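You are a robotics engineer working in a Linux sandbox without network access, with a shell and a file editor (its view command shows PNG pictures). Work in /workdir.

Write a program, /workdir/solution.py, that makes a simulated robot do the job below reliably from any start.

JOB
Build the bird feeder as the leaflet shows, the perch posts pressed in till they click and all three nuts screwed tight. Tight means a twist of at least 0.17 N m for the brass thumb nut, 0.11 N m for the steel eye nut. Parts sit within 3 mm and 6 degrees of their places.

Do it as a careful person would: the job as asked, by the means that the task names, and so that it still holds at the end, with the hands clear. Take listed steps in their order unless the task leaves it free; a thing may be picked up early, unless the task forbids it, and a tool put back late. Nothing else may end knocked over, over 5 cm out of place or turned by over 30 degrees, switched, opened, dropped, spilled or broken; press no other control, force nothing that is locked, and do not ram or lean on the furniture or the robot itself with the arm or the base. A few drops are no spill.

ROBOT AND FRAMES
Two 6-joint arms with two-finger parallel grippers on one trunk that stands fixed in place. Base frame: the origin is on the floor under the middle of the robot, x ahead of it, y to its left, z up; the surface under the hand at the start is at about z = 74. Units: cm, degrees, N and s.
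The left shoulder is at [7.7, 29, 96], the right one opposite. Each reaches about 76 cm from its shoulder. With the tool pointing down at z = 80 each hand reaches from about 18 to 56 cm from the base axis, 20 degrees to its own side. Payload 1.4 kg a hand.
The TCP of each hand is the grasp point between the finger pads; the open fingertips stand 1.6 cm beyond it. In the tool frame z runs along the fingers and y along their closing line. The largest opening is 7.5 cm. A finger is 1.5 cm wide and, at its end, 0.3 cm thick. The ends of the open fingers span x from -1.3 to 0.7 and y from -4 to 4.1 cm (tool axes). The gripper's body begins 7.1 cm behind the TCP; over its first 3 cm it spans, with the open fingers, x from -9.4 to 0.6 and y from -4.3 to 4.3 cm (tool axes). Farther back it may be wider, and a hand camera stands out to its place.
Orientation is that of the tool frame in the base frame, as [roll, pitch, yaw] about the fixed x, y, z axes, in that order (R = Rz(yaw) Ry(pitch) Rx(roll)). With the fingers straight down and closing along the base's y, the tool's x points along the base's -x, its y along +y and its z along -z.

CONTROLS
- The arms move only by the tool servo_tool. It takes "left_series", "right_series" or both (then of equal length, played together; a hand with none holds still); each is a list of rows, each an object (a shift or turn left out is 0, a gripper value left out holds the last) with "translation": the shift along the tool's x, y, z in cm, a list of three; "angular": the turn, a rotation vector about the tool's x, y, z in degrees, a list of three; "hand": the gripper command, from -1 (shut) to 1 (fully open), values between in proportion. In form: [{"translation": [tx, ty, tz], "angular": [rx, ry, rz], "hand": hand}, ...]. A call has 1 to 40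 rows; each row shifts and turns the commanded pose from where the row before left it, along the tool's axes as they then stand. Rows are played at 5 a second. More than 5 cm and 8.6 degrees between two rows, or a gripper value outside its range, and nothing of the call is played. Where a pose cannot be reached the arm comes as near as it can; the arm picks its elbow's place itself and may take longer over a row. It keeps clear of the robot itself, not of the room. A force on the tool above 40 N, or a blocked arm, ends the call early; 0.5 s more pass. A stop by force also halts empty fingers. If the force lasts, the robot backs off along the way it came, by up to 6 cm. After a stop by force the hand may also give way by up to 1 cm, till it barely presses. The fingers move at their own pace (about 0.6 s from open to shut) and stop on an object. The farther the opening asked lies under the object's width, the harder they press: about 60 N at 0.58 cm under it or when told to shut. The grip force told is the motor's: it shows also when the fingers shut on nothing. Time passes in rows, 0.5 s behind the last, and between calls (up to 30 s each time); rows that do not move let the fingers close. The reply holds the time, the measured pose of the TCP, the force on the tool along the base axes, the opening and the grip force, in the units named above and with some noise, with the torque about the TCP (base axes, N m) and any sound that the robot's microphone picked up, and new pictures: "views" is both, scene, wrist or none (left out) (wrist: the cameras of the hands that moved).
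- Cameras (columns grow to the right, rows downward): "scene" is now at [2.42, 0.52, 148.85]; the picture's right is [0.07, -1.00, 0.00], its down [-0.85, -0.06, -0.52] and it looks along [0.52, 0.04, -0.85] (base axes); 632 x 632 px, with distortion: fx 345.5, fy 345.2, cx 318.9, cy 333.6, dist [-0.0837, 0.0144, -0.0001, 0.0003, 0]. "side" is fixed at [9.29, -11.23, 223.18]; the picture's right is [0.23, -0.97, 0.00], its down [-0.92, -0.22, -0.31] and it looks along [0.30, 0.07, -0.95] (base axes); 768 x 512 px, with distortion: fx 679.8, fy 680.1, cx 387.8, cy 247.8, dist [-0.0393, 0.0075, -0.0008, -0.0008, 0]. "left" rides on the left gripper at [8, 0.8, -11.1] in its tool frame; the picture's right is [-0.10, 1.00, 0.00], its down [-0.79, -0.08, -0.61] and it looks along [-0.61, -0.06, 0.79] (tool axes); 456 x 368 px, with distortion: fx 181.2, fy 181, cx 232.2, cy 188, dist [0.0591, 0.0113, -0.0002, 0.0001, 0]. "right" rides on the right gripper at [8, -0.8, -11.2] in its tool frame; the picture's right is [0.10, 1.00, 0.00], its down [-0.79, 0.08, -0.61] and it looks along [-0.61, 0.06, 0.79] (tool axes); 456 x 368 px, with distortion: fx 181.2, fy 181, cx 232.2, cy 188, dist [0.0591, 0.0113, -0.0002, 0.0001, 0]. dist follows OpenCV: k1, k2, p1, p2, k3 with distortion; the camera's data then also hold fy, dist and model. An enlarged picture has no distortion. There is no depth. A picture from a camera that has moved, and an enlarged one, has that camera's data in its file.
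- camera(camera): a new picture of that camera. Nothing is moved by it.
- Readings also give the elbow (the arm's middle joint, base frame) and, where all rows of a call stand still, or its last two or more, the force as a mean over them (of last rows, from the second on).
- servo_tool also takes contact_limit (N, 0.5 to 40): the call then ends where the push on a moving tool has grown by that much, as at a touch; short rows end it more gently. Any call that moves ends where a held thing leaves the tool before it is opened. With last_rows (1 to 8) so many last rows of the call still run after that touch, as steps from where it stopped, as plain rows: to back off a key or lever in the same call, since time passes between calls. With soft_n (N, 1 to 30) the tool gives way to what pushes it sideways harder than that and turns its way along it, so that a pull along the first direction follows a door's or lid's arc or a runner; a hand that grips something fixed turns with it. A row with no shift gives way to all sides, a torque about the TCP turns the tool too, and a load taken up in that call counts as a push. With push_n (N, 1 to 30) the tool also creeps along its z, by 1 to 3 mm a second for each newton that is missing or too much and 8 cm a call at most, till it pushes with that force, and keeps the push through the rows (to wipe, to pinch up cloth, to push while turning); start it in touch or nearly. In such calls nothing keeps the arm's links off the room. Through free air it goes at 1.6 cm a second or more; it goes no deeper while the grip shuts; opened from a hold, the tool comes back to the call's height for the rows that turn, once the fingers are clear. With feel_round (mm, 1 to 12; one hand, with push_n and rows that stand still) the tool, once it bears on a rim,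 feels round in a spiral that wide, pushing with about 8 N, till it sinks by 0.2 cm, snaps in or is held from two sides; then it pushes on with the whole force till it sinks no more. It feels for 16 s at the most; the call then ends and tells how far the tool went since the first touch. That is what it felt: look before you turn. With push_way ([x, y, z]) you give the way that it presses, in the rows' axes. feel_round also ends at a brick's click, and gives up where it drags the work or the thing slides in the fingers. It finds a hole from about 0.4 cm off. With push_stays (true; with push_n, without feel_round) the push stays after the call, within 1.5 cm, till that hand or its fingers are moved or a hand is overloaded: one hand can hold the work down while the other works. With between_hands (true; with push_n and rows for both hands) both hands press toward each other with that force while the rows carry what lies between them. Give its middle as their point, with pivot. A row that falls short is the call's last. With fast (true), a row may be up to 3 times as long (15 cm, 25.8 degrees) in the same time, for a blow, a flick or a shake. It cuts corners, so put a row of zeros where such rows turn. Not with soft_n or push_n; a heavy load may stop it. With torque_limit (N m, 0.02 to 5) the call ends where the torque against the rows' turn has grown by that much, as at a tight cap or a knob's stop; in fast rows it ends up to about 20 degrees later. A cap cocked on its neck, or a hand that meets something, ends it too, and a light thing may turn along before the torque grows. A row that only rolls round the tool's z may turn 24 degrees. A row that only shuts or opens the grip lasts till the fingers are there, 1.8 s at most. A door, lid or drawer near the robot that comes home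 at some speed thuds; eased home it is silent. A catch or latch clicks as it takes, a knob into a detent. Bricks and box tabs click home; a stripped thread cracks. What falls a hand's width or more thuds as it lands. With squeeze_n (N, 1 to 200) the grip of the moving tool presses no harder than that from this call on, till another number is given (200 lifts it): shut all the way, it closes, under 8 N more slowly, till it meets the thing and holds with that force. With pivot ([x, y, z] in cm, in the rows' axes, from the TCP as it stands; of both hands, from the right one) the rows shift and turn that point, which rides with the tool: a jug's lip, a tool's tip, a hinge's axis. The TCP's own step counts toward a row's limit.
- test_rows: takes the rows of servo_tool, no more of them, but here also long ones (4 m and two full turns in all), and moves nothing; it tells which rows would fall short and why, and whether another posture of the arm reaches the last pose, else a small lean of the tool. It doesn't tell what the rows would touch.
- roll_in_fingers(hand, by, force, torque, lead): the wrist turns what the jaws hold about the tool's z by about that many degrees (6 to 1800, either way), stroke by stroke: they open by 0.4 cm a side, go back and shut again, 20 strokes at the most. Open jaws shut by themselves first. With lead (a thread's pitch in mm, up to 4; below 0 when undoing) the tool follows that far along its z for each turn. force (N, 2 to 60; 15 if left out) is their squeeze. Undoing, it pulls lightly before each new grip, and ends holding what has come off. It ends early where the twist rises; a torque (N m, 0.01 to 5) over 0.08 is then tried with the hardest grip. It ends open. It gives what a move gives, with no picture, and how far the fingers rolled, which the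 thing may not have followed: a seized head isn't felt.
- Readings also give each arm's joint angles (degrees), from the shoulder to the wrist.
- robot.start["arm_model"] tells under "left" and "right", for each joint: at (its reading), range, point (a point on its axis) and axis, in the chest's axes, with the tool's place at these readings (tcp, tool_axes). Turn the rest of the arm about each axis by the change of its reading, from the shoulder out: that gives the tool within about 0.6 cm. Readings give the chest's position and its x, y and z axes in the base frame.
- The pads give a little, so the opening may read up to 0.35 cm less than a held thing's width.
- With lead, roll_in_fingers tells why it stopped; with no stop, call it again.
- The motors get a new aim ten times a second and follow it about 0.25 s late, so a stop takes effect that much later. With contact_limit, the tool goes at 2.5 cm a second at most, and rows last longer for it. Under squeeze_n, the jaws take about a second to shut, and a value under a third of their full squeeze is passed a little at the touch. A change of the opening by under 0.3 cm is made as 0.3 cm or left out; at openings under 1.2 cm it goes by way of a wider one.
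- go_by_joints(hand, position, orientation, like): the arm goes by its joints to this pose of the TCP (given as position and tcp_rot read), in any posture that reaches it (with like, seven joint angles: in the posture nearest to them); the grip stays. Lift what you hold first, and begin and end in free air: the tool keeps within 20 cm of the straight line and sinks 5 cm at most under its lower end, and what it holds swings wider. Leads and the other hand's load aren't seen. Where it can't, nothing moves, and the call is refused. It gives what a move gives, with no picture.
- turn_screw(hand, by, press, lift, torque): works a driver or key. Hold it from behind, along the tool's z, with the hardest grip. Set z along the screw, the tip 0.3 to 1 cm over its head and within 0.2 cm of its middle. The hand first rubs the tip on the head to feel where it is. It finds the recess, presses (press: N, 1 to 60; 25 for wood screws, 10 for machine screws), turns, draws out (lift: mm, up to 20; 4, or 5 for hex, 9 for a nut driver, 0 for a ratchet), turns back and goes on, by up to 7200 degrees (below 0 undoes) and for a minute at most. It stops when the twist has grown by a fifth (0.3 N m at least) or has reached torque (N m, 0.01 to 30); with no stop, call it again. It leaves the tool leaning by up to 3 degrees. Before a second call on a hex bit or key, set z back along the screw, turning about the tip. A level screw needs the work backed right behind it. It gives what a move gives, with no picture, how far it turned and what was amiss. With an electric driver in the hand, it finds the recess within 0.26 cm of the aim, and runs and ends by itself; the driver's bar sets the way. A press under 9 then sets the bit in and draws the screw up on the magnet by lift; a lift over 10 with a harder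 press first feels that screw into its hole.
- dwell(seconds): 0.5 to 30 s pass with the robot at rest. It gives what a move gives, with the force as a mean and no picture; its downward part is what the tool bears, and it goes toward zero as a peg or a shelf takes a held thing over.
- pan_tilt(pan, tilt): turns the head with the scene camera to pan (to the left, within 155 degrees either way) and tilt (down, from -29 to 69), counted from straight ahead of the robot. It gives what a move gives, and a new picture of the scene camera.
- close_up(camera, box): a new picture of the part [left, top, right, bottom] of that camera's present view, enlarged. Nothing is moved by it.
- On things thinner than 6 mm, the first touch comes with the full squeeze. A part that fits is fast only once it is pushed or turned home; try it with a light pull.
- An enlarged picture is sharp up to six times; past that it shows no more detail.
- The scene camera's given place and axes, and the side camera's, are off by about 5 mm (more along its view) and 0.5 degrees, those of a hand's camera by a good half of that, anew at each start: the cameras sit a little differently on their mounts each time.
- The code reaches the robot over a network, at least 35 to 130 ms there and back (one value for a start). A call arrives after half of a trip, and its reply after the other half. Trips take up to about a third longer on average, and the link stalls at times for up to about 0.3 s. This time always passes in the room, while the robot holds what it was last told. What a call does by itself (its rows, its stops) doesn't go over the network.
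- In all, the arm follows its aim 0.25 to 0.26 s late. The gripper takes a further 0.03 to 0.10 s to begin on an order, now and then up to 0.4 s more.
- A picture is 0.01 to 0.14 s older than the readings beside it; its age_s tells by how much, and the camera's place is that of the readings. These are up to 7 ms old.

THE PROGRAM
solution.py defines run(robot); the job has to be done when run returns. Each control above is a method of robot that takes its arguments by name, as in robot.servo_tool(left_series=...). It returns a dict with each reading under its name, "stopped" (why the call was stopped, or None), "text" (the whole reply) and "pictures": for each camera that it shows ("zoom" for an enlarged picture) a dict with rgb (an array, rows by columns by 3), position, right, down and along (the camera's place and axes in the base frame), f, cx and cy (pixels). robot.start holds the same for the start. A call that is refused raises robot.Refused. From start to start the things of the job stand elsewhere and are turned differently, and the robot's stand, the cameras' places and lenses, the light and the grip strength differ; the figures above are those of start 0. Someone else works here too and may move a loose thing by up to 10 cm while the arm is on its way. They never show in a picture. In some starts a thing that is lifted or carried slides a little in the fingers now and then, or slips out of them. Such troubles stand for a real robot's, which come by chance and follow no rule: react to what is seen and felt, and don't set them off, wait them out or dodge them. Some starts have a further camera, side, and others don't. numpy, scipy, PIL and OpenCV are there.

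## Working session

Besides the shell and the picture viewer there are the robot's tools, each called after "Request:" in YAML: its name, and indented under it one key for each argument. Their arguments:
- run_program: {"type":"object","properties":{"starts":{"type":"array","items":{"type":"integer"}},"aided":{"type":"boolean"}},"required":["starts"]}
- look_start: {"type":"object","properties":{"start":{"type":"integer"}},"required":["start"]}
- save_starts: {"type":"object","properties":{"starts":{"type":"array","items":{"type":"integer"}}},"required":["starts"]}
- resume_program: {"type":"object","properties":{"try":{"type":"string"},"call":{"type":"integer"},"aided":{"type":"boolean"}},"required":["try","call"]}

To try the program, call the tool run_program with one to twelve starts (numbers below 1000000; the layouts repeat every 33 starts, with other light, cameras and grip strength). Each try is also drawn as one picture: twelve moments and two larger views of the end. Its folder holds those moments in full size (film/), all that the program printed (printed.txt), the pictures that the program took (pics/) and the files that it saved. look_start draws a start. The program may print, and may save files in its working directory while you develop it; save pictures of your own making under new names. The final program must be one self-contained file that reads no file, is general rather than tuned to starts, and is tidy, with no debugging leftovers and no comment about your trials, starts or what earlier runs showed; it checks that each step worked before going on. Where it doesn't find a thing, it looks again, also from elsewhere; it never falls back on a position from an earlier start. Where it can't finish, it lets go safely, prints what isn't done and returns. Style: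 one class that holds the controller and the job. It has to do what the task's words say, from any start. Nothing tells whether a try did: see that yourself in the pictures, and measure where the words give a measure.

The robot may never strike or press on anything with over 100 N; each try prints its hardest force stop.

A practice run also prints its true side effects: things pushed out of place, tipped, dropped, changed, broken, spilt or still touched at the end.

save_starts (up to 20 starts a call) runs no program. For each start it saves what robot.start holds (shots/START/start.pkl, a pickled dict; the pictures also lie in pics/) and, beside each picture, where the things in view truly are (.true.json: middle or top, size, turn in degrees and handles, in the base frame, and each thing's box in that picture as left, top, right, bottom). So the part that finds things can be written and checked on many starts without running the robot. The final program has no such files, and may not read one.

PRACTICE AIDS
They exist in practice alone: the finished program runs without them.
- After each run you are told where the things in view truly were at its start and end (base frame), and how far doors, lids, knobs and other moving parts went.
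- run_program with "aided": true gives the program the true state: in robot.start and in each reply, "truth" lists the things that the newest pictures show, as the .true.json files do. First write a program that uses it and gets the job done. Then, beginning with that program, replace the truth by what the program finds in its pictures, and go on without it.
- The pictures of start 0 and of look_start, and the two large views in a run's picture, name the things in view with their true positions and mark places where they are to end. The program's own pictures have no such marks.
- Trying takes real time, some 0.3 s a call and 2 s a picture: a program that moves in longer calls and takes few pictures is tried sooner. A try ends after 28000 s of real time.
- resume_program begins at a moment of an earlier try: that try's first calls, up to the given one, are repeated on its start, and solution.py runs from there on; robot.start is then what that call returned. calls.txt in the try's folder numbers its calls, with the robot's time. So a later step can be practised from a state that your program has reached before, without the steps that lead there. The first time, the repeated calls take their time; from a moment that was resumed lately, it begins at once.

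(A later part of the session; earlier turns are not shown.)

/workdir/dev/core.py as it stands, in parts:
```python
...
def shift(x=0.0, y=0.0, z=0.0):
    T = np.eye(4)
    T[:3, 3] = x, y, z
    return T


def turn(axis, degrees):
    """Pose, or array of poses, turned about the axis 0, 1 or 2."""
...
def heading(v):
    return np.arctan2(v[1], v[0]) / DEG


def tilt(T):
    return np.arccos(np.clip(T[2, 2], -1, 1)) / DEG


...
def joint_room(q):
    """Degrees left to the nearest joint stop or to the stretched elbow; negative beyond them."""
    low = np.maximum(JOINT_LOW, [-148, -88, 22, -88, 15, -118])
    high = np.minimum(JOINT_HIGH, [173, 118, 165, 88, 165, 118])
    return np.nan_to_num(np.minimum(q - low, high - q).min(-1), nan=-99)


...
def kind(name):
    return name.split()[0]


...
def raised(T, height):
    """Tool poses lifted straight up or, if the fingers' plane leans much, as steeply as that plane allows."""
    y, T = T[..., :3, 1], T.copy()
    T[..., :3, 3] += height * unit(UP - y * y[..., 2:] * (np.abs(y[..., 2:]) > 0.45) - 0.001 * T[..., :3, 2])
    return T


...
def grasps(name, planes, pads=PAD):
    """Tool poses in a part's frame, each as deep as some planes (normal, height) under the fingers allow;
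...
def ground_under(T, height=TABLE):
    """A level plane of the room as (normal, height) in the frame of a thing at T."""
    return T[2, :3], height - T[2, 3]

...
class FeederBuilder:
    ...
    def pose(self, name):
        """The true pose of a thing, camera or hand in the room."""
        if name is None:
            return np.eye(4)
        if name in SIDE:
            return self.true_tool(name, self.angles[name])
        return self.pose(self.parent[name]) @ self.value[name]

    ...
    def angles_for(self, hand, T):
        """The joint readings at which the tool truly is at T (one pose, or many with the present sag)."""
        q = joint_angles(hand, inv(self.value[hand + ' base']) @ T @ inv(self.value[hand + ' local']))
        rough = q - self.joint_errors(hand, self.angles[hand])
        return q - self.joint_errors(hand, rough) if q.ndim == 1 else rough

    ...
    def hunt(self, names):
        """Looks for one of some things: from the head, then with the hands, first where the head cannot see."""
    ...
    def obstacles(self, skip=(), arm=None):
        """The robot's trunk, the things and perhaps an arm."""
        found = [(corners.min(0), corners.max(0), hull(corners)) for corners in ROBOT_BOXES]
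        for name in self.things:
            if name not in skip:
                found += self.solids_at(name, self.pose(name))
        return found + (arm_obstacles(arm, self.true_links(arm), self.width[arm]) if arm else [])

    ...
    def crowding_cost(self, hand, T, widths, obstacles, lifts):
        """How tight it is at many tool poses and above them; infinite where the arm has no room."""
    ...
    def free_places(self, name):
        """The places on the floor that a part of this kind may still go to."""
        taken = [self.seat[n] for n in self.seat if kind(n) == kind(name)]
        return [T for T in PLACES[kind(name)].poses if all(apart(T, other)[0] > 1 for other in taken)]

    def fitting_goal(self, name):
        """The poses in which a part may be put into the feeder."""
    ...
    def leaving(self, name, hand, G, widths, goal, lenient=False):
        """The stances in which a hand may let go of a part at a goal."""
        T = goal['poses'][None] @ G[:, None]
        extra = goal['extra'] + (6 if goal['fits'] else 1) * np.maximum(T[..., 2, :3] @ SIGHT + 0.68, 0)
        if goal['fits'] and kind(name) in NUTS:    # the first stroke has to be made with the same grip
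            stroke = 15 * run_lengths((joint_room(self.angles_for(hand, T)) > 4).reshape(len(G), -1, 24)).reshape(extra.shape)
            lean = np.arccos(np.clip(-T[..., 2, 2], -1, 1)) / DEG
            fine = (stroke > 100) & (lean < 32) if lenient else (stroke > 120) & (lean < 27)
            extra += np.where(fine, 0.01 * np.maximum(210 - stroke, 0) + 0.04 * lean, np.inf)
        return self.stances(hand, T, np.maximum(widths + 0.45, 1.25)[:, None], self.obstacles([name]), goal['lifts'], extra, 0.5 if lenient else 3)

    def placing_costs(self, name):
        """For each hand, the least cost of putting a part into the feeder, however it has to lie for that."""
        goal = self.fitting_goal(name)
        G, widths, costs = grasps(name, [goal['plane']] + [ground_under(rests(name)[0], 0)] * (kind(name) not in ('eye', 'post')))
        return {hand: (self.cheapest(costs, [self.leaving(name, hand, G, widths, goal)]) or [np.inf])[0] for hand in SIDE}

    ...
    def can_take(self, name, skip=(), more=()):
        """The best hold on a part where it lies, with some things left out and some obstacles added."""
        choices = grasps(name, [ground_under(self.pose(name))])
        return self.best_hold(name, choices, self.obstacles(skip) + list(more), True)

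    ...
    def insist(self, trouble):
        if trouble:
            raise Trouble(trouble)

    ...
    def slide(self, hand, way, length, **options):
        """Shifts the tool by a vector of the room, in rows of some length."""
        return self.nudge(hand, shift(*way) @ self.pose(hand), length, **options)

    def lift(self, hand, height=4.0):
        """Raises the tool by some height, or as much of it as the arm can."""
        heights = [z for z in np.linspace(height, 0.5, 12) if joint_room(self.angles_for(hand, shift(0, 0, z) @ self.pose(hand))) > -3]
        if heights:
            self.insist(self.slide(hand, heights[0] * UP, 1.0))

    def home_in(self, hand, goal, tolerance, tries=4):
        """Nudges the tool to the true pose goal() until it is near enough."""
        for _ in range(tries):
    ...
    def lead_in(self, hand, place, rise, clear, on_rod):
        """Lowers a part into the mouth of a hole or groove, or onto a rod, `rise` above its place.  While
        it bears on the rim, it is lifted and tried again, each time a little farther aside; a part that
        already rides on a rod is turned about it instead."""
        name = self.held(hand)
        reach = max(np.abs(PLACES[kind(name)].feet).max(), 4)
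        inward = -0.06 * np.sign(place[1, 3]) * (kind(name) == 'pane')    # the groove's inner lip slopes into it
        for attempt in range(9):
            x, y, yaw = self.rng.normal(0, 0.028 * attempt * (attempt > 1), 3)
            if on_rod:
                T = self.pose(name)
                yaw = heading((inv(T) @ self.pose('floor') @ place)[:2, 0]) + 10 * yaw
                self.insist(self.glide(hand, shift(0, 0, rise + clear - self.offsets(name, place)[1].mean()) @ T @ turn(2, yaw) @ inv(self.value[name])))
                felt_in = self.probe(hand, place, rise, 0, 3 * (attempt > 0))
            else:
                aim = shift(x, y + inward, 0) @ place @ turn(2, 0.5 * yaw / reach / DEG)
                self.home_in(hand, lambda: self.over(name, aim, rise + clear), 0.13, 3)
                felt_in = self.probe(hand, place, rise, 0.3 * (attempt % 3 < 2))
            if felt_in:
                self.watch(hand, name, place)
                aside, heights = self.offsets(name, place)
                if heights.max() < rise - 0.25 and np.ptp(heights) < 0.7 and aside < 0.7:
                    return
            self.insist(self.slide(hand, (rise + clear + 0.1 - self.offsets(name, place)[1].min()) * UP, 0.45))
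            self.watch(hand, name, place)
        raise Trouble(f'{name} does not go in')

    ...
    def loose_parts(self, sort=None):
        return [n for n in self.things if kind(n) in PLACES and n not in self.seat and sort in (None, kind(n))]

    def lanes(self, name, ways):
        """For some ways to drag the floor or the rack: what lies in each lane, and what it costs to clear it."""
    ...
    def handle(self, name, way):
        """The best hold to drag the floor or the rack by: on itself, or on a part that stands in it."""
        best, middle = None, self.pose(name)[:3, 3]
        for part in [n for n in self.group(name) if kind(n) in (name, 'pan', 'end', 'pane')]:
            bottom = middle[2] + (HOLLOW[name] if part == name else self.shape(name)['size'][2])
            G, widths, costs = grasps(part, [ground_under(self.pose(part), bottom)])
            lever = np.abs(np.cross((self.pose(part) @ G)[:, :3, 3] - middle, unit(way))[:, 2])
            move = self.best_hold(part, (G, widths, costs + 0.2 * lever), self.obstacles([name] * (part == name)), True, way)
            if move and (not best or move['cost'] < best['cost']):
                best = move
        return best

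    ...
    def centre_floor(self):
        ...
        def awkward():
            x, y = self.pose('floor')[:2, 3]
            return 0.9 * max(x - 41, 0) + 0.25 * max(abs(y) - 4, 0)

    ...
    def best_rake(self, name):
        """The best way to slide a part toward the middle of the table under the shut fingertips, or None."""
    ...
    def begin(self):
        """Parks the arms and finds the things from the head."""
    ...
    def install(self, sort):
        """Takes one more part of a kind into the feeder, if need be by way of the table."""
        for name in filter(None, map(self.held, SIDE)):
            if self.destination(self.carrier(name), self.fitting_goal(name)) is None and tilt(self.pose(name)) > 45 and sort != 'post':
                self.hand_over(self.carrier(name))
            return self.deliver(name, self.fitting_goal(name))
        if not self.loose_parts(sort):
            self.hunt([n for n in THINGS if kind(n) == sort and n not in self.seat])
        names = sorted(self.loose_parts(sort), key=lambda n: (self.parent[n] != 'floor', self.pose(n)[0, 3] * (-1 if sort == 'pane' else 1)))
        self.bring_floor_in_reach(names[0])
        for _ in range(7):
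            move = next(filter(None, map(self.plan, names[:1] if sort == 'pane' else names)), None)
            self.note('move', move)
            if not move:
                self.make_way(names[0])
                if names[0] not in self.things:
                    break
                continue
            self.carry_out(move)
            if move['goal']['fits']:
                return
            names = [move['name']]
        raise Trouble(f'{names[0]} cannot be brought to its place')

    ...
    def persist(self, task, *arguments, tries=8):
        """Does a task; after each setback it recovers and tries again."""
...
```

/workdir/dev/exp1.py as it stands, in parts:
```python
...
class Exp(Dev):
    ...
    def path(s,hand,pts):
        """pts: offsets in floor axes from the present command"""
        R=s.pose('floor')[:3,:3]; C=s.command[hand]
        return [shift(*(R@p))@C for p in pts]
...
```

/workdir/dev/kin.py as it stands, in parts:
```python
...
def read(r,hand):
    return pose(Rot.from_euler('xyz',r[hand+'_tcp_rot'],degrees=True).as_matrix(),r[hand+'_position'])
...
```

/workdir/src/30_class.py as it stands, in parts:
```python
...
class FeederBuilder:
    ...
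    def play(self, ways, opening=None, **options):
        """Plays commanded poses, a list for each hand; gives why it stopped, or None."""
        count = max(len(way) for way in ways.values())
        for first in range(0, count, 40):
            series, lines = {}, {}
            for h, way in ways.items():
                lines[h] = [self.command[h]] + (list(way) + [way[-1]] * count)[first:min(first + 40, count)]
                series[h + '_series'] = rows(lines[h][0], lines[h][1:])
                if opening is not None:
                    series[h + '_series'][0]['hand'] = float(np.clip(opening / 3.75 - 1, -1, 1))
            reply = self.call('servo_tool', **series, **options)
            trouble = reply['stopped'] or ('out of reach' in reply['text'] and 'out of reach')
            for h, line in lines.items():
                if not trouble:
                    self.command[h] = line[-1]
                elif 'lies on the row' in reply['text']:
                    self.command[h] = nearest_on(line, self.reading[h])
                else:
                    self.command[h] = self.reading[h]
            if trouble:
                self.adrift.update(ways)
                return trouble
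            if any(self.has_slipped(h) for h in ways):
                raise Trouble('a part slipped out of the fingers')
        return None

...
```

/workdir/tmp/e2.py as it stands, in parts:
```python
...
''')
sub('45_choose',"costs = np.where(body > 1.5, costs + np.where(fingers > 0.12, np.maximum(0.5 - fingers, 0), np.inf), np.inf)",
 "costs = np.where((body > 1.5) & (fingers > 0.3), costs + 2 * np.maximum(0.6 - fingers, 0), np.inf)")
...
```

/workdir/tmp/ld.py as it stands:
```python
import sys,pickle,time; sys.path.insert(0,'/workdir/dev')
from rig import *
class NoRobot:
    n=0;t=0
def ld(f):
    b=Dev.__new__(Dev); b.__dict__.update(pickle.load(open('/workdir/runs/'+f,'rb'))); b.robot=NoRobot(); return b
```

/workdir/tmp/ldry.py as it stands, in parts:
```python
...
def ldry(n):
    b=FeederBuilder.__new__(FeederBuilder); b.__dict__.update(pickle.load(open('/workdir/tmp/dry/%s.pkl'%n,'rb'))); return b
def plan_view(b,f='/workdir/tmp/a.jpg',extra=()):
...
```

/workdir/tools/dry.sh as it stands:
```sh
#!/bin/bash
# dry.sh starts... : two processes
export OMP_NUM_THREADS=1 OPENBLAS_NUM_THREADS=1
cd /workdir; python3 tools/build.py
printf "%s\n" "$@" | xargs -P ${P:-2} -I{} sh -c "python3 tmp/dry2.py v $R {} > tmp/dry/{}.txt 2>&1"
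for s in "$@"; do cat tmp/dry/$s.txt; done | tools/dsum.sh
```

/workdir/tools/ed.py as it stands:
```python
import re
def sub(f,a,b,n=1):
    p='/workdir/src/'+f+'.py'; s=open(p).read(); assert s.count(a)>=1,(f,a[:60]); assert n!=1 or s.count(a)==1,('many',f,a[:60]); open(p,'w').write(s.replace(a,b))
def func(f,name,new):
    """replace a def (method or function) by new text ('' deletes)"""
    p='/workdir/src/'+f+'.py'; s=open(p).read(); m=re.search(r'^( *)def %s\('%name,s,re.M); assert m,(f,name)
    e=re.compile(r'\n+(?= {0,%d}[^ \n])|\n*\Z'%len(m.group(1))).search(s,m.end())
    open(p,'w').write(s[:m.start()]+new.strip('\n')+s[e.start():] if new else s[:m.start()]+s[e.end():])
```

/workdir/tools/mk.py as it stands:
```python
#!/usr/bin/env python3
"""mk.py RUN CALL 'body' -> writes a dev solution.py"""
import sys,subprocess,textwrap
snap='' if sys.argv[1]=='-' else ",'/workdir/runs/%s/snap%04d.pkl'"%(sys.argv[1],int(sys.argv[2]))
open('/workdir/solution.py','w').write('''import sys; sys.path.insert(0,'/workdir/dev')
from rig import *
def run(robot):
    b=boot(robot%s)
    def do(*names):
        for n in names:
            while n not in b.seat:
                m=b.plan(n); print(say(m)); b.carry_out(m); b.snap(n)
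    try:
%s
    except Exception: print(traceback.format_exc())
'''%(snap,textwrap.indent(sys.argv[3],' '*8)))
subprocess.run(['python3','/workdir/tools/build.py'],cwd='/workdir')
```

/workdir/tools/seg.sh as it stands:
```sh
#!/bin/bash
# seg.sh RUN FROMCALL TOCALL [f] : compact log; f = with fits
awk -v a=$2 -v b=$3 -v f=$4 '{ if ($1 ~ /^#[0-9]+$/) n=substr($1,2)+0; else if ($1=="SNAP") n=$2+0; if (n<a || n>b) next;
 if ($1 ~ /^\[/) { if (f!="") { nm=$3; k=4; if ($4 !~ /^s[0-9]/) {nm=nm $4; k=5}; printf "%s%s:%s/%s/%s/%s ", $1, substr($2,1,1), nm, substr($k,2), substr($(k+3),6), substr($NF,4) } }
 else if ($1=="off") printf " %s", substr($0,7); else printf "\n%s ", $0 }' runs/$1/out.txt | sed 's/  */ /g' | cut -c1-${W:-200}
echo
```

```bash
cd /workdir && cat > tmp/q1.py <<'E'
exec(open('tmp/ld.py').read())
b=ld('033_start4/snap0700.pkl')
name='pane 2'
goal=b.fitting_goal(name)
G,widths,costs=grasps(name,[ground_under(b.pose(name)),goal['plane']])
print(len(G),goal['lifts'])
for hand in SIDE:
  for k,P in enumerate(goal['poses']):
    T=P@G
    q=b.angles_for(hand,raised(T,9.5)); q0=b.angles_for(hand,T)
    room=np.minimum(joint_room(q),joint_room(q0))
    cr=np.full(len(T),np.inf); i=np.flatnonzero(room>0)
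    cr[i]=b.crowding_cost(hand,T[i],np.full(len(i),1.25),b.obstacles([name]),goal['lifts'])
    for j in i[np.argsort(-q[i,2])][:400]:
        if cr[j]<np.inf and hand=='right': print(hand,k,G[j][:3,3],'tilt %.0f'%(180-tilt(T[j])),q[j],'room %.0f cr %.1f c %.1f'%(room[j],cr[j],costs[j]))
E
python3 tmp/q1.py | head -40
```

```text
270 (0, 1.5, 4, 9.5)
right 0 [2.28 0.   6.81] tilt 60 [ 34.28  28.22  92.18  10.65  44.58 -34.75] room 30 cr 0.5 c 0.5
right 0 [2.28 0.   6.83] tilt 55 [ 35.45  29.72  86.48  19.57  48.36 -37.44] room 33 cr 0.0 c 0.5
right 0 [4.28 0.   6.83] tilt 55 [ 37.49  32.12  83.    19.27  49.68 -35.36] room 35 cr 1.1 c 0.7
right 0 [2.28 0.   6.85] tilt 50 [ 36.66  31.74  80.41  27.86  52.27 -39.48] room 37 cr 0.0 c 0.5
right 0 [-0.21  0.    6.87] tilt 45 [ 35.38  31.05  78.72  35.66  54.95 -43.64] room 40 cr 0.7 c 0.2
right 0 [4.28 0.   6.85] tilt 50 [ 38.65  34.34  76.49  27.94  53.43 -37.45] room 38 cr 1.0 c 0.7
right 0 [2.29 0.   6.87] tilt 45 [ 37.92  34.27  73.87  35.77  56.24 -40.97] room 41 cr 0.0 c 0.5
right 0 [-0.21  0.    6.89] tilt 40 [ 36.75  33.74  72.38  42.75  59.13 -44.57] room 44 cr 0.1 c 0.2
right 0 [4.29 0.   6.87] tilt 45 [ 39.84  37.16  69.35  36.32  57.25 -39.02] room 42 cr 1.3 c 0.7
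right 0 [2.29 0.   6.89] tilt 40 [ 39.2   37.36  66.7   43.51  60.24 -42.03] room 44 cr 0.0 c 0.5
right 0 [-0.2   0.    6.91] tilt 35 [ 38.13  36.94  65.45  49.78  63.28 -45.13] room 38 cr 0.0 c 0.2
right 0 [4.29 0.   6.89] tilt 40 [ 41.05  40.66  61.32  44.66  61.11 -40.15] room 39 cr 0.5 c 0.7
right 0 [2.3  0.   6.91] tilt 35 [ 40.49  41.13  58.6   51.36  64.22 -42.71] room 37 cr 0.0 c 0.5
right 0 [-0.19  0.    6.92] tilt 30 [ 39.5   40.78  57.64  56.98  67.38 -45.38] room 31 cr 0.0 c 0.2
right 0 [-2.68  0.    6.94] tilt 25 [ 38.52  40.46  57.05  61.9   70.77 -47.76] room 26 cr 1.1 c 0.5
right 0 [4.3  0.   6.91] tilt 35 [ 42.27  45.09  51.86  53.35  64.96 -40.91] room 30 cr 0.0 c 0.7
right 0 [2.31 0.   6.92] tilt 30 [ 41.78  45.86  48.95  59.71  68.17 -43.07] room 27 cr 0.0 c 0.5
right 0 [-0.18  0.    6.94] tilt 25 [ 40.86  45.52  48.37  64.73  71.41 -45.38] room 23 cr 0.0 c 0.2
right 0 [-2.66  0.    6.95] tilt 20 [ 39.94  45.1   48.32  69.03  74.85 -47.41] room 19 cr 0.2 c 0.5
right 0 [4.31 0.   6.92] tilt 30 [ 43.49  51.14  39.5   63.24  68.78 -41.35] room 17 cr 0.1 c 0.7
right 0 [-2.65  0.    6.97] tilt 15 [ 41.31  51.24  36.87  77.46  78.83 -46.87] room 11 cr 0.0 c 0.5
right 0 [-0.16  0.    6.95] tilt 20 [ 42.18  51.97  35.93  73.95  75.36 -45.14] room 14 cr 0.0 c 0.2
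right 0 [2.32 0.   6.94] tilt 25 [ 43.04  52.47  35.82  69.62  72.05 -43.17] room 14 cr 0.0 c 0.5
right 0 [-4.63  0.    6.98] tilt 10 [ 40.88  51.92  35.58  81.52  82.5  -47.93] room 6 cr 1.3 c 0.7
right 1 [-2.28 -0.    6.81] tilt 60 [ 34.28  28.22  92.18  10.65  44.58 -34.75] room 30 cr 0.5 c 0.5
right 1 [-2.28 -0.    6.83] tilt 55 [ 35.45  29.72  86.48  19.57  48.36 -37.44] room 33 cr 0.0 c 0.5
right 1 [-4.28 -0.    6.83] tilt 55 [ 37.49  32.12  83.    19.27  49.68 -35.36] room 35 cr 1.1 c 0.7
right 1 [-2.28 -0.    6.85] tilt 50 [ 36.66  31.74  80.41  27.86  52.27 -39.48] room 37 cr 0.0 c 0.5
right 1 [ 0.21 -0.    6.87] tilt 45 [ 35.38  31.05  78.72  35.66  54.95 -43.64] room 40 cr 0.7 c 0.2
right 1 [-4.28 -0.    6.85] tilt 50 [ 38.65  34.34  76.49  27.94  53.43 -37.45] room 38 cr 1.0 c 0.7
right 1 [-2.29 -0.    6.87] tilt 45 [ 37.92  34.27  73.87  35.77  56.24 -40.97] room 41 cr 0.0 c 0.5
right 1 [ 0.21 -0.    6.89] tilt 40 [ 36.75  33.74  72.38  42.75  59.13 -44.57] room 44 cr 0.1 c 0.2
right 1 [-4.29 -0.    6.87] tilt 45 [ 39.84  37.16  69.35  36.32  57.25 -39.02] room 42 cr 1.3 c 0.7
right 1 [-2.29 -0.    6.89] tilt 40 [ 39.2   37.36  66.7   43.51  60.24 -42.03] room 44 cr 0.0 c 0.5
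right 1 [ 0.2  -0.    6.91] tilt 35 [ 38.13  36.94  65.45  49.78  63.28 -45.13] room 38 cr 0.0 c 0.2
right 1 [-4.29 -0.    6.89] tilt 40 [ 41.05  40.66  61.32  44.66  61.11 -40.15] room 39 cr 0.5 c 0.7
right 1 [-2.3  -0.    6.91] tilt 35 [ 40.49  41.13  58.6   51.36  64.22 -42.71] room 37 cr 0.0 c 0.5
right 1 [ 0.19 -0.    6.92] tilt 30 [ 39.5   40.78  57.64  56.98  67.38 -45.38] room 31 cr 0.0 c 0.2
right 1 [ 2.68 -0.    6.94] tilt 25 [ 38.52  40.46  57.05  61.9   70.77 -47.76] room 26 cr 1.1 c 0.5
```

```bash
cd /workdir && W=330 tools/seg.sh 033_start11 400 530 | cut -c1-330 | head -70
```

```text
#400 501s put [-0.02 0.01 -0.02 0.01 0. -0.01] [-0.6, 0.6, 2.3] 
#404 504s MOVE post 4 right fit cost 0.4 w1.6 tilt 0 slant 0 to [ 48.12 -10.37 74.98] grasp at [0.03 0.1 2.6 ] 
#415 524s before closing [-0.06 -0.05 0.08 0. 0. 0.01] [-1.5, -1.8, -0.4] 
#416 526s closed 1.45 1.59 
#418 527s in hand [ 0.06 -0.01 -0.04 0.34 0.12 0.01] 
#419 527s carry post 4 zmax 88 off [-0.01 0.02 1.08] off [-0.04 -0.08 0.59]
#429 540s probed 0.14 [-2.1, 0.6, 7.6] [0.07, -0.02, -0.02] off [0. 0.03 1.02] off [-0.01 -0.15 0.61]
#436 549s probed 0.12 [-1.4, -0.8, 5.2] [0.01, 0.05, 0.0] off [ 0.1 -0.14 1.08] off [ 0.01 -0.12 0.63]
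#442 554s probed 0.1 [0.2, 0.6, 5.7] [0.05, 0.0, 0.01] off [-0.09 0.05 0.94] off [-0.04 -0.12 0.6 ] off [-0.05 -0.09 0.52]
#449 564s probed 0.21 [-2.0, -0.4, 11.4] [0.11, -0.02, 0.01] off [ 0.04 -0.15 0.97] off [ 0.04 -0.23 0.67]
#456 572s probed 0.06 [2.5, 1.7, 7.9] [0.07, 0.01, -0.01] off [ 0.11 -0.3 1.01] off [ 0.07 -0.25 0.6 ]
#462 577s probed 0.13 [-3.0, -0.7, 6.6] [0.09, 0.02, 0.02] off [ 0.05 -0.26 0.92] off [-0.01 -0.23 0.64]
#468 585s probed 0.09 [1.0, 2.1, 8.8] [0.08, 0.04, -0.03] off [-0.08 -0.42 1.07] off [-0.18 -0.44 0.61]
#475 594s probed 0.12 [-2.1, -0.6, 7.2] [0.06, -0.01, 0.0] off [-0.07 -0.12 1.09] off [-0.14 -0.15 0.62]
#482 600s probed 0.11 [0.7, 1.9, 7.5] [0.02, 0.04, 0.0] 
#485 601s SETBACK post 4 does not go in [('install', 2837), ('carry_out', 2261), ('deliver', 2268), ('fit_in', 2415), ('lead_in', 2378)] 
SNAP 485 setback t=601 wall 832 cpu 71 {'servo_tool': 540, 'pan_tilt': 2, 'close_up': 205} 
#486 603s carry post 4 zmax 89 
missing [] 
#497 610s carry post 4 zmax 87 off [ 0.06 -0.04 1.03] off [-0.09 -0.11 0.6 ]
#507 630s probed 0.13 [-2.8, -0.2, 8.4] [0.1, -0.03, 0.02] off [-0.02 0.05 1.02] off [ 0.14 -0.06 0.72]
#514 639s probed 0.01 [1.5, 1.8, 5.6] [0.05, 0.01, 0.05] off [0.15 0.01 1.07] off [0.05 0.14 0.46] off [0.07 0.15 0.02]
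#522 646s probed 0.71 [-0.2, 1.6, 6.7] [0.08, -0.01, 0.02] off [0.03 0.04 0.03] off [0.08 0.04 0.08]
#528 649s left at [True] True 
SNAP 528 ('install', ('post',)) t=649 wall 926 cpu 77 {'servo_tool': 600, 'pan_tilt': 2, 'close_up': 234} 
```

```bash
cd /workdir && W=260 tools/seg.sh 033_start9 345 440 | cut -c1-260 | head -50; echo; W=260 tools/seg.sh 033_start14 535 600 | cut -c1-260 | head -40
```

```text
#349 441s before closing [ 0.09 -0.05 0.06 0. 0. 0. ] [0.7, 0.2, 1.4] 
#350 443s closed 1.78 1.79 
#352 445s dragged [ 56.28 -24.49 73.93] 91.17707485712181 [1.0, 1.0, 0.3] 
#354 446s dragged [ 56.27 -27.98 73.93] 91.11006377734898 [-4.5, 1.9, -0.2] 
#358 450s MOVE post 2 left fit cost 8.0 w1.6 tilt 40 slant 21 to [47.1 -5.09 75.04] grasp at [0. 0.99 2.9 ] 
#362 466s SETBACK the left arm is too short for a pose [('install', 2837), ('carry_out', 2258), ('pick', 2170), ('close_on', 2144), ('glide', 1324), ('commanded', 1319)] 
SNAP 362 setback t=466 wall 623 cpu 59 {'servo_tool': 372, 'pan_tilt': 2, 'close_up': 175} 
missing [] 
#373 476s MOVE post 2 right table cost 7.2 w1.6 tilt 45 slant 0 to [ 33.3 -17.55 74.8 ] grasp at [0. 1.06 2.46] 
#379 492s SETBACK post 2 is not where it was [('install', 2837), ('carry_out', 2258), ('pick', 2170), ('close_on', 2145), ('make_sure', 2125)] 
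SNAP 379 setback t=492 wall 657 cpu 66 {'servo_tool': 387, 'pan_tilt': 2, 'close_up': 186} 
#391 502s confirm post 2 [0.71 0.46] needs 0.37 colour 0.88 part 1.00 
missing [] 
#391 502s MOVE post 2 left fit cost 6.2 w1.6 tilt 40 slant 17 to [47.08 -4.93 75.08] grasp at [0. 0.83 2.78] 
#399 521s before closing [ 0.01 0.03 -0.03 -0. -0. -0. ] [-1.9, 0.4, 0.9] 
#400 522s closed 1.46 1.59 
#402 524s in hand [ 0.08 -0.01 -0.48 0.04 0.48 -0.01] 
#403 524s carry post 2 zmax 83 off [-0.04 -0.05 1.07] off [-0.07 -0.08 0.12]
#413 538s probed 0.61 [-3.2, 1.9, 1.0] [-0.02, -0.01, 0.0] off [-0.02 -0.06 0.08] off [ 0.1 -0.15 0.04]
#419 542s left at [True] True 
SNAP 419 ('install', ('post',)) t=542 wall 726 cpu 75 {'servo_tool': 421, 'pan_tilt': 2, 'close_up': 211} 
#429 561s before closing [ 0.06 -0.07 -0.08 -0. -0. 0. ] [0.2, 0.5, -1.2] 
#430 562s closed 1.43 1.59 
#431 563s press [47.7 -5.05 77.84] [-0.9, -1.6, 1.6] 0 
#432 564s press [47.61 -5.01 77.78] [2.3, -0.7, 7.3] 0 
#433 565s press [47.58 -4.97 77.67] [2.1, 0.1, 12.1] 0 
#434 566s press [47.53 -5.02 77.55] [-2.8, -3.4, 12.9] 1 
SNAP 437 ('fasten', ('post 2',)) t=570 wall 755 cpu 77 {'servo_tool': 445, 'pan_tilt': 2, 'close_up': 214} 
#437 570s MOVE rail 1 left fit cost 1.5 w1.8 tilt 0 slant 0 to [46.79 5.05 77.83] grasp at [-0.1 0. 1.85] 



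#539 667s left at [True] True 
SNAP 539 ('install', ('cup',)) t=667 wall 935 cpu 80 {'servo_tool': 583, 'pan_tilt': 1, 'close_up': 255} 
#539 667s MOVE cup 1 right fit cost 1.2 w4.8 tilt 20 slant 0 to [39.51 14.8 75.02] grasp at [-0.02 -0.07 2.85] 
#548 676s before closing [ 0.04 -0.1 -0.07 0. -0. 0. ] [-2.7, 1.8, 1.6] 
#549 678s closed 4.68 4.82 
#550 680s SETBACK stopped in row 5 (right hand): the held thing left the tool; the commanded pose is now the measured one [('install', 2837), ('carry_out', 2258), ('pick', 2177), ('lift_out', 2200), ('lift', 2105), ('insist', 2071)] 
SNAP 550 setback t=680 wall 948 cpu 80 {'servo_tool': 592, 'pan_tilt': 1, 'close_up': 258} 
#552 682s carry cup 1 zmax 89 
#553 688s SETBACK a part slipped out of the fingers [('recover', 2864), ('take_stock', 1496), ('park', 2081), ('go', 2057), ('play', 1287)] 
SNAP 553 setback t=688 wall 954 cpu 81 {'servo_tool': 597, 'pan_tilt': 1, 'close_up': 258, 'go_by_joints': 0} 
#563 688s confirm cup 1 [0.79] needs 0.32 colour 0.88 part 1.00 
missing [] 
#563 688s MOVE cup 1 right fit cost 1.3 w4.8 tilt 20 slant 0 to [39.47 14.81 75.03] grasp at [-0.02 -0.07 2.85] 
#571 701s before closing [ 0.06 -0.07 -0.02 0. -0. 0. ] [-1.3, 0.8, 0.0] 
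#572 703s closed 4.6 4.82 
#574 705s in hand [-0.07 0. 0.28 0.15 -1.26 0.06] 
#575 705s carry cup 1 zmax 86 off [-0.04 -0.02 1.02] off [0.09 0. 0.12]
#585 722s probed 0.61 [-1.5, -2.7, -0.1] [0.01, -0.04, 0.01] off [-0.08 0.02 0.15] off [-0.05 -0. 0.02]
#591 726s left at [True] True 
SNAP 591 ('install', ('cup',)) t=726 wall 1020 cpu 86 {'servo_tool': 633, 'pan_tilt': 1, 'close_up': 283, 'go_by_joints': 0} 
SNAP 591 ('fetch_from_behind', ()) t=726 wall 1021 cpu 87 {'servo_tool': 633, 'pan_tilt': 1, 'close_up': 283, 'go_by_joints': 0} 
#591 726s MOVE end 1 right fit cost 1.5 w1.8 tilt 20 slant 0 to [40.53 -4.37 75.06] grasp at [ 0. 2.76 10.15] 
#599 737s before closing [-0.06 0.04 0.01 -0.01 -0.01 -0. ] [0.6, 0.0, 0.0] 
#600 739s closed 1.76 1.79 
```

```bash
cd /workdir && awk '/^#373 476s MOVE/{f=1} f' runs/033_start9/out.txt | head -8 | cut -c1-150; awk '/^#419 527s carry post 4/{f=1} f' runs/033_start11/out.txt | head -22 | cut -c1-150; cat src/37_watch.py
```

```text
#373 476s MOVE post 2 right table cost 7.2 w1.6 tilt 45 slant 0 to [ 33.3  -17.55  74.8 ] grasp at [0.   1.06 2.46]
   [220] right ALL s0.66 n77 part0.00 moved1.27 odd21
   [221] right post 2 s0.67 n127 part1.00 moved0.37 odd8
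   [222] right post 2 s0.03 n121 part1.00 moved0.02 odd0
   [223] scene post 2 s0.01 n66 part0.51 moved0.01 odd0
#379 492s SETBACK post 2 is not where it was [('install', 2837), ('carry_out', 2258), ('pick', 2170), ('close_on', 2145), ('make_sure', 2125)]
SNAP 379 setback t=492 wall 657 cpu 66 {'servo_tool': 387, 'pan_tilt': 2, 'close_up': 186}
   [224] scene floor s0.83 n407 part0.66 moved0.03 odd0
#419 527s carry post 4 zmax 88
   [218] scene floor s0.82 n412 part0.67 moved0.01 odd0
   [219] right ALL s0.70 n245 part0.00 moved0.22 odd1
   [220] right floor s0.82 n218 part0.37 moved0.14 odd2
   [221] right post 4 s0.65 n78 part0.62 moved0.03 odd1
   [222] scene floor s0.68 n128 part0.21 moved0.02 odd2
   [223] scene post 4 s0.00 n0 part0.00 moved0.00 odd0
   [224] right floor s0.67 n57 part0.09 moved0.10 odd2
   [225] right post 4 s0.62 n78 part0.63 moved0.01 odd1
      off [-0.01  0.02  1.08]
      off [-0.04 -0.08  0.59]
#429 540s probed 0.14 [-2.1, 0.6, 7.6] [0.07, -0.02, -0.02]
   [226] scene floor s0.81 n390 part0.63 moved0.01 odd0
   [227] right floor s0.72 n42 part0.07 moved0.03 odd1
   [228] right post 4 s0.61 n79 part0.64 moved0.03 odd1
      off [0.   0.03 1.02]
      off [-0.01 -0.15  0.61]
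#436 549s probed 0.12 [-1.4, -0.8, 5.2] [0.01, 0.05, 0.0]
   [229] scene floor s0.81 n390 part0.63 moved0.01 odd0
   [230] right floor s0.72 n39 part0.06 moved0.06 odd1
   [231] right post 4 s0.62 n79 part0.64 moved0.02 odd1
      off [ 0.1  -0.14  1.08]

    # ------------------------------------------------------------ keeping track of things

    def refit(self, picture, name, keen=False):
        """Brings a thing's pose up to date from a picture.  The head also seeks round about for a loose
        thing that fits badly; with `keen`, any camera does for any thing.  True if it was seen, False if it
        is not there, None if the picture cannot tell."""
        found, slack, widened = self.fit(picture, name), self.slack(name), 0
        roams = (keen or (picture['camera'] == 'scene' and self.parent[name] is None)) and not self.edge_on(picture, name)
        for scale, count, score in ((1, 25, 0.55), (12, 60, 0.65)) if roams else ():
            if found['count'] >= 8 and (found['score'] < 0.72 or (keen and scale == 1)):
                wider = self.fit(picture, name, extra=scale * slack)
                if wider['score'] > max(found['score'] + 0.06, score) and wider['count'] >= count:
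                    found, widened = wider, scale
        self.note('fit', name, picture, found)
        if found['count'] < 20 or found['part'] < 0.08:
            return None
        if found['score'] < 0.38:
            return False if found['part'] > 0.4 else None
        if found['score'] < 0.4 + 0.01 * min(found['odd'], 35) + 0.15 * (kind(name) in ('pane', 'rod')):
            return None
        if name not in SIDE and (widened or found['odd'] > 20):
            self.loosen(name, max(widened, 0.1) * slack)
        if picture['camera'] in SIDE and found['odd'] > 20 and self.parent.get(name) not in SIDE:
            self.loosen(picture['camera'] + ' local', spread(0.1, 0.15))
        self.accept(picture, name, found)
        return True

    def slack(self, name):
        """How far a thing may slide unnoticed: on the table, in the fingers, or in its seat."""
        if name in SIDE or kind(name) == 'rod':
            return np.zeros((6, 6))
        if self.parent[name] in SIDE:
            A = adjoint(inv(self.value[name]) @ shift(0, 0, 0.5))
            return A @ spread((0.4, 0.03, 0.4), (1, 8, 1)) @ A.T
        if self.parent[name]:
            return spread(0.15, 1.5)
        return level_spread(self.pose(name), self.shape(name)['middle'], 0.6, 40 / self.shape(name)['size'].max(), 0.01, 0.05)

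    def inspect(self, camera, name, also=(), margin=1.2):
        """Takes a close look at a thing, and at some others beside it."""
        picture = self.zoom(camera, apply(self.pose(name), self.shape(name)['corners']), margin)
        if picture is None:
            return None
        for other in also:
            self.refit(picture, other)
        return self.refit(picture, name, True)

    def follow(self, name):
        """Keeps track of the floor or the rack from the head, however far it has been shifted."""
        T, shape = self.pose(name), self.shape(name)
        self.loosen(name, level_spread(T, shape['middle'], 0.03, 0.1, 0, 0))
        if self.inspect('scene', name, margin=2.5) is not False:
            return
        picture, fits = self.zoom('scene', apply(T, shape['corners']), 11), []
        for way in box(*[np.arange(-10.5, 11, 3.5)] * 2, (0,)):
            self.value[name] = shift(*way) @ T
            fits.append(self.fit(picture, name, extra=level_spread(T, shape['middle'], 1.8, 8)))
        self.value[name] = T
        found = max(fits, key=lambda f: f['score'] * (f['part'] > 0.2))
        if found['score'] < 0.55:
            raise Trouble(f'the {name} is not to be seen')
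        self.loosen(name, level_spread(T, shape['middle'], 10, 20, 0.01, 0.05))
        self.accept(picture, name, found)
        raise Trouble(f'the {name} has been moved')

    def look_around(self, hand):
        """Tells where a hand is from all that its camera sees."""
        eye = hand + ' eye'
        picture = self.zoom(hand, apply(self.pose(eye), box((-9, 9), (-8, 3), (10,))), 0)
        if hand not in self.table_tone:
            self.learn_table(picture)
        standing = {n: T for n, T in self.in_view(picture).items() if not self.carrier(n)}
        floor, at_hand = inv(self.pose(eye)) @ self.pose('floor'), adjoint(inv(self.pose('floor')) @ self.pose(hand))
        for scale in (2, 10) if standing else ():
            shape = scenery([(inv(floor) @ T, self.shape(n)) for n, T in standing.items()])
            cov = scale * (self.doubt('floor', eye) + at_hand @ spread(0.1, 0.2) @ at_hand.T)
            found = fit_pose(picture, shape, floor, cov, self.screens(picture, *standing), self.rng)
            self.note('around', picture, shape, found, apart(floor, found['pose']))
            if found['score'] > 0.5 and found['count'] > 25:
                self.loosen(hand + ' local', spread(0.1, 0.15) * (found['odd'] > 5))
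                self.accept(picture, 'floor', found, at_hand @ spread(0.1, 0.25) @ at_hand.T)
                break
        if 'floor' in standing:
            self.refit(picture, 'floor')

    def learn_fingers(self, hand):
        """Finds how the hand's camera sits, from the open fingers in its picture."""
        picture = self.zoom(hand, apply(self.pose(hand), box((-3, 1), (-5.5, 5.5), (-3, 1.6))), 0.5)
        return self.refit(picture, hand)
```

```bash
cd /workdir && cat tmp/ldry.py; cat > tmp/q2.py <<'E'
exec(open('tmp/ldry.py').read())
b=ldry('bad16')
name=b.loose_parts('thumb')[0]
print(b.pose('floor')[:3,3],heading(b.pose('floor')[:2,0]),[ (b.pose('floor')@T)[:3,3] for T in b.free_places(name)], b.table.reshape(-1,2))
print(b.placing_costs(name))
T=b.value['floor']
ways=box((0, 3, -3, -6, -9, -13), (0, 4, -4, 8, -8,12,-12), (0,))
bl,costs=b.lanes('floor',ways)
for w,c,l in zip(ways,costs,bl):
    b.value['floor']=shift(*w)@T
    pc=b.placing_costs(name)
    b.value['floor']=T
    h=b.handle('floor',w) if c<np.inf and np.any(w) else None
    print(w,c,l,{k:round(float(v),1) for k,v in pc.items()},h and (h['name'],round(h['cost'],1)))
plan_view(b)
E
time python3 tmp/q2.py
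```

```text
import sys; sys.path.insert(0,'/workdir/dev')
from rig import *
def ldry(n):
    b=FeederBuilder.__new__(FeederBuilder); b.__dict__.update(pickle.load(open('/workdir/tmp/dry/%s.pkl'%n,'rb'))); return b
def plan_view(b,f='/workdir/tmp/a.jpg',extra=()):
    im=np.full((640,960,3),255,np.uint8)
    px=lambda P:np.round(np.c_[480-7*P[:,1],700-7*P[:,0]]).astype(np.int32)
    cv2.polylines(im,[px(b.table[:,0])],True,(200,200,200),2)
    for n in b.things:
        cv2.polylines(im,[px(b.footprint(n,b.pose(n))[:,0])],True,(0,120,0) if n in b.seat else (0,0,0),1)
        if n not in b.seat: cv2.putText(im,n,tuple(int(v) for v in px(b.pose(n)[None,:2,3])[0]),0,0.4,(0,0,255))
    for x in range(20,91,10): cv2.putText(im,str(x),(0,700-7*x),0,0.4,(255,0,0))
    cv2.imwrite(f,im)
[40.58  1.57 74.02] -2.671370669030932 [array([48.1 ,  1.23, 90.02])] [[ 80.5   -8.74]
 [ 79.09  33.43]
 [ 56.19  53.59]
 [ 25.19  51.39]
 [ 24.06  51.04]
 [ 23.89  50.93]
 [ 23.79  50.75]
 [ 21.79  36.  ]
 [ 21.79 -36.  ]
 [ 28.23 -46.37]
 [ 29.11 -47.26]
 [ 30.31 -47.59]
 [ 45.93 -46.65]
 [ 57.57 -36.63]
 [ 57.78 -36.42]]
{'left': inf, 'right': inf}
[0. 0. 0.] 0.0 [] {'left': inf, 'right': inf} None
[0. 4. 0.] 2.0 ['thumb 1'] {'left': 4.4, 'right': inf} None
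[ 0. -4.  0.] inf ['rack', 'holder'] {'left': inf, 'right': 5.9} None
[0. 8. 0.] 2.0 ['thumb 1'] {'left': 3.3, 'right': inf} None
[ 0. -8.  0.] inf ['rack', 'holder'] {'left': inf, 'right': 4.5} None
[ 0. 12.  0.] 2.0 ['thumb 1'] {'left': 2.9, 'right': inf} None
[  0. -12.   0.] inf ['rack', 'holder', 'eye'] {'left': inf, 'right': 3.0} None
[3. 0. 0.] 0.0 [] {'left': inf, 'right': inf} None
[3. 4. 0.] 2.0 ['thumb 1'] {'left': inf, 'right': inf} None
[ 3. -4.  0.] inf ['rack', 'holder'] {'left': inf, 'right': inf} None
[3. 8. 0.] 2.0 ['thumb 1'] {'left': 4.5, 'right': inf} None
[ 3. -8.  0.] inf ['rack', 'holder'] {'left': inf, 'right': inf} None
[ 3. 12.  0.] 2.0 ['thumb 1'] {'left': 4.0, 'right': inf} None
[  3. -12.   0.] inf ['rack', 'holder', 'eye'] {'left': inf, 'right': 4.5} None
[-3.  0.  0.] 0.0 [] {'left': 4.1, 'right': inf} None
[-3.  4.  0.] 2.0 ['thumb 1'] {'left': 2.9, 'right': inf} None
[-3. -4.  0.] inf ['rack', 'holder'] {'left': 5.4, 'right': 4.3} None
[-3.  8.  0.] 2.0 ['thumb 1'] {'left': 2.7, 'right': inf} None
[-3. -8.  0.] inf ['rack', 'holder', 'eye'] {'left': inf, 'right': 2.9} None
[-3. 12.  0.] 2.0 ['thumb 1'] {'left': 2.5, 'right': inf} None
[ -3. -12.   0.] inf ['rack', 'holder', 'eye'] {'left': inf, 'right': 2.7} None
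[-6.  0.  0.] 0.0 [] {'left': 2.9, 'right': 3.9} None
[-6.  4.  0.] 2.0 ['thumb 1'] {'left': 2.6, 'right': inf} None
[-6. -4.  0.] inf ['rack', 'holder'] {'left': 4.4, 'right': 3.0} None
[-6.  8.  0.] 2.0 ['thumb 1'] {'left': 2.1, 'right': inf} None
[-6. -8.  0.] inf ['rack', 'holder', 'eye'] {'left': inf, 'right': 2.5} None
[-6. 12.  0.] 2.0 ['thumb 1'] {'left': 1.7, 'right': inf} None
[ -6. -12.   0.] inf ['rack', 'holder', 'eye'] {'left': inf, 'right': 2.1} None
[-9.  0.  0.] inf [] {'left': 2.6, 'right': 3.0} None
[-9.  4.  0.] inf [] {'left': 2.0, 'right': 4.6} None
[-9. -4.  0.] inf ['rack', 'holder'] {'left': 3.1, 'right': 2.6} None
[-9.  8.  0.] inf ['thumb 1'] {'left': 1.7, 'right': inf} None
[-9. -8.  0.] inf ['rack', 'holder', 'eye'] {'left': 4.4, 'right': 1.8} None
[-9. 12.  0.] inf ['thumb 1'] {'left': 1.5, 'right': inf} None
[ -9. -12.   0.] inf ['rack', 'holder', 'eye'] {'left': inf, 'right': 1.6} None
[-13.   0.   0.] inf [] {'left': 2.0, 'right': 2.5} None
[-13.   4.   0.] inf [] {'left': 1.5, 'right': 3.0} None
[-13.  -4.   0.] inf ['rack', 'holder'] {'left': 2.6, 'right': 1.8} None
[-13.   8.   0.] inf ['thumb 1'] {'left': 1.5, 'right': 4.5} None
[-13.  -8.   0.] inf ['rack', 'holder', 'eye'] {'left': 3.0, 'right': 1.5} None
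[-13.  12.   0.] inf ['thumb 1'] {'left': 1.5, 'right': inf} None
[-13. -12.   0.] inf ['rack', 'holder', 'eye'] {'left': 4.5, 'right': 1.5} None
real	0m20.729s
user	0m20.625s
sys	0m0.296s
```

```bash
cd /workdir && cat > tmp/e1.py <<'E'
import sys; sys.path.insert(0,'tools')
from ed import *
func('50_move','lift','''    def lift(self, hand, height=4.0):
        """Raises the tool by some height, or as much of it as the arm can."""
        for z in np.linspace(height, 0.5, 12):
            q = self.angles_for(hand, shift(0, 0, z) @ self.pose(hand))
            if np.all((q > JOINT_LOW) & (q < JOINT_HIGH)) and q[2] > min(20, self.angles[hand][2]):
                stopped = self.slide(hand, z * UP, 1.0)
                return self.insist(stopped != OUT_OF_REACH and stopped)
''')
sub('30_class',"('out of reach' in reply['text'] and 'out of reach')","(OUT_OF_REACH in reply['text'] and OUT_OF_REACH)")
sub('70_job',"""        if not self.loose_parts(sort):
            self.hunt(""","""        if not self.free_places(sort):
            return None
        if not self.loose_parts(sort):
            self.hunt(""")
sub('45_choose',"""        if goal['fits'] and kind(name) in NUTS:""","""        if goal['fits']:    # a stretched arm has no reach to spare and no fine control
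            extra += 0.0025 * np.maximum(58 - np.nan_to_num(self.angles_for(hand, raised(T, goal['lifts'][-1]))[..., 2]), 0) ** 2
        if goal['fits'] and kind(name) in NUTS:""")
sub('60_room',"(name, 'pan', 'end', 'pane')","(name, 'pan', 'rail', 'end', 'pane')")
sub('60_room',"""            x, y = self.pose('floor')[:2, 3]
            return 0.9 * max(x - 41, 0) + 0.25 * max(abs(y) - 4, 0)""","""            T = self.pose('floor')
            return 0.9 * max(T[0, 3] + 5 * abs(T[0, 0]) - 41, 0) + 0.25 * max(abs(T[1, 3]) - 4, 0)""")
sub('55_fit_in',"""            x, y, yaw = self.rng.normal(0, 0.028 * attempt * (attempt > 1), 3)
""","""            x, y, _ = turn(2, phase + 137 * attempt)[:3, 0] * 0.095 * np.sqrt(max(attempt - 1, 0))
            yaw = self.rng.normal(0, 0.028 * attempt * (attempt > 1))
""")
sub('55_fit_in',"""        reach = max(np.abs(PLACES[kind(name)].feet).max(), 4)
""","""        reach, phase = max(np.abs(PLACES[kind(name)].feet).max(), 4), self.rng.uniform(0, 360)
""")
E
python3 tmp/e1.py; sed -n 1,60p src/30_class.py
```

```text
PARK = np.array([-120.0, 0, 125, 50, 90, 0])
AREA = box((16, 92), (-58, 58), (TABLE, TABLE + 8))
THINGS = ['floor', 'leaflet', 'roof', 'end 1', 'rack', 'end 2', 'pane 1', 'pane 2', 'rail 1', 'rail 2', 'holder', 'wedge',
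          'cup 1', 'cup 2', 'post 1', 'post 2', 'post 3', 'post 4', 'thumb 1', 'thumb 2', 'pan 1', 'pan 2', 'bar', 'eye']
SQUEEZE = dict(cup=15, pan=30, post=50, thumb=40, eye=40)
MATES = dict(rail='post', end='rod', pane='end', roof='rod', bar='rod', thumb='rod', eye='bar')
DEAD_END = 9    # the cost of a move from which no way on is known
FASTENED = ('post',) + NUTS
STANDS = dict(end='rack', pane='rack', post='holder')
SLOTS = dict(end=[turn(2, a) @ shift(-10.6, 0, 0.6) for a in (0, 180)], pane=[shift(0, y, 0.6) for y in (2.8, -2.8)],
             post=[shift(x, 0, 0.6) for x in (-6.3, -2.1, 2.1, 6.3)])


class Trouble(Exception):
    """A step did not work."""


class FeederBuilder:
    """The controller of the two arms and the job."""

    def __init__(self, robot):
        self.robot = robot
        self.rng = np.random.default_rng(0)
        self.reply = robot.start
        self.lens = dict(robot.start['pictures'])
        self.reading = {h: self.tool_reading(h) for h in SIDE}
        self.command = dict(self.reading)
        self.angles = {h: joint_angles(h, self.reading[h]) for h in SIDE}
        self.width = {h: self.reply[h + '_width'] for h in SIDE}
        self.mount = {h: inv(self.reading[h]) @ camera_pose(self.lens[h]) for h in SIDE}
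        self.value, self.parent, self.index, self.cov = {}, {}, {}, np.zeros((0, 0))
        self.things, self.table_tone, self.table = [], {}, None
        self.seat, self.fast, self.home = {}, set(), {}    # fitted parts, fastened ones, stands' own places
        self.pinch, self.adrift, self.mirages, self.clicks, self.setbacks = {}, set(), [], 0, 0
        self.start_filter()

    def note(self, *words):
        """A hook for progress reports."""

    # ------------------------------------------------------------ the filter
    # Each entry is a pose relative to its parent (a thing, a hand or the room), except the joints'
    # errors.  A hand's true pose is base * arm(readings + errors) * local, where `local` takes up
    # what the arm's model leaves unexplained near the present posture.

    def start_filter(self):
        self.enter('scene', camera_pose(self.lens['scene']), spread((0.5, 0.5, 0.9), 0.5))
        for h, s in SIDE.items():
            at_shoulder = adjoint(shift(6, 30 * s, 96))
            self.enter(h + ' base', np.eye(4), at_shoulder @ spread(1.5, 0.7) @ at_shoulder.T)
            self.enter(h + ' joints', np.array([0, 0, -1.0, 0, 0, 0, 0, 0, 0.3, 0.6, 0.9, 0]),
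                       np.diag([0.7, 0.8, 1.2, 3.5, 2.5, 2.5, 0.01, 0.06, 0.2, 0.4, 0.8, 0.5]) ** 2)
            self.enter(h + ' local', np.eye(4), spread(0.1, 0.15))
            self.enter(h + ' eye', self.mount[h], spread(0.35, 0.3), h)
            now = self.angles[h]
            self.angles[h] = joint_angles(h, shift(35, 20 * s, 88) @ turn(1, 180))
            tool = self.pose(h)
            self.update(self.rates(h, None)[:3], delta(tool, links(h, self.angles[h])[-1])[:3], 0.7 ** 2 * np.eye(3))
            self.angles[h] = now
```

```bash
cd /workdir && sed -i 's/^DEAD_END = 9 /OUT_OF_REACH = '"'out of reach'"'\nDEAD_END = 9 /' src/30_class.py && cat > tmp/body.txt <<'E'
b.begin(); b.persist(b.learn_hands)
if 'wedge' not in b.things: b.persist(b.hunt,['wedge'])
cost=lambda n:(b.can_take(n) or dict(cost=99))['cost']
cs={n:cost(n) for n in b.loose_parts() if b.parent[n] is None}
print({n:(round(c,1),b.pose(n)[:2,3]) for n,c in cs.items() if c>3})
for n in sorted(cs,key=cs.get)[::-1][:2]:
    if cs[n]<5: break
    for k in range(3):
        m=b.best_rake(n); print('RAKE',n,m and m['cost'])
        if not m: break
        b.persist(b.rake,n,m); print('NOW',b.pose(n)[:3,3],cost(n))
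        if cost(n)<4: break
    b.persist(b.set_aside,n,tries=2)
E
tools/mk.py - 0 "$(cat tmp/body.txt)"; grep -n OUT_OF dev/core.py | head -3; (P=1 W=600 nohup tools/dry.sh 16 17 4 > tmp/dry_bg.txt 2>&1 &) ; sleep 2
```

```text
1006:OUT_OF_REACH = 'out of reach'
1276:            trouble = reply['stopped'] or (OUT_OF_REACH in reply['text'] and OUT_OF_REACH)
2110:                return self.insist(stopped != OUT_OF_REACH and stopped)
```

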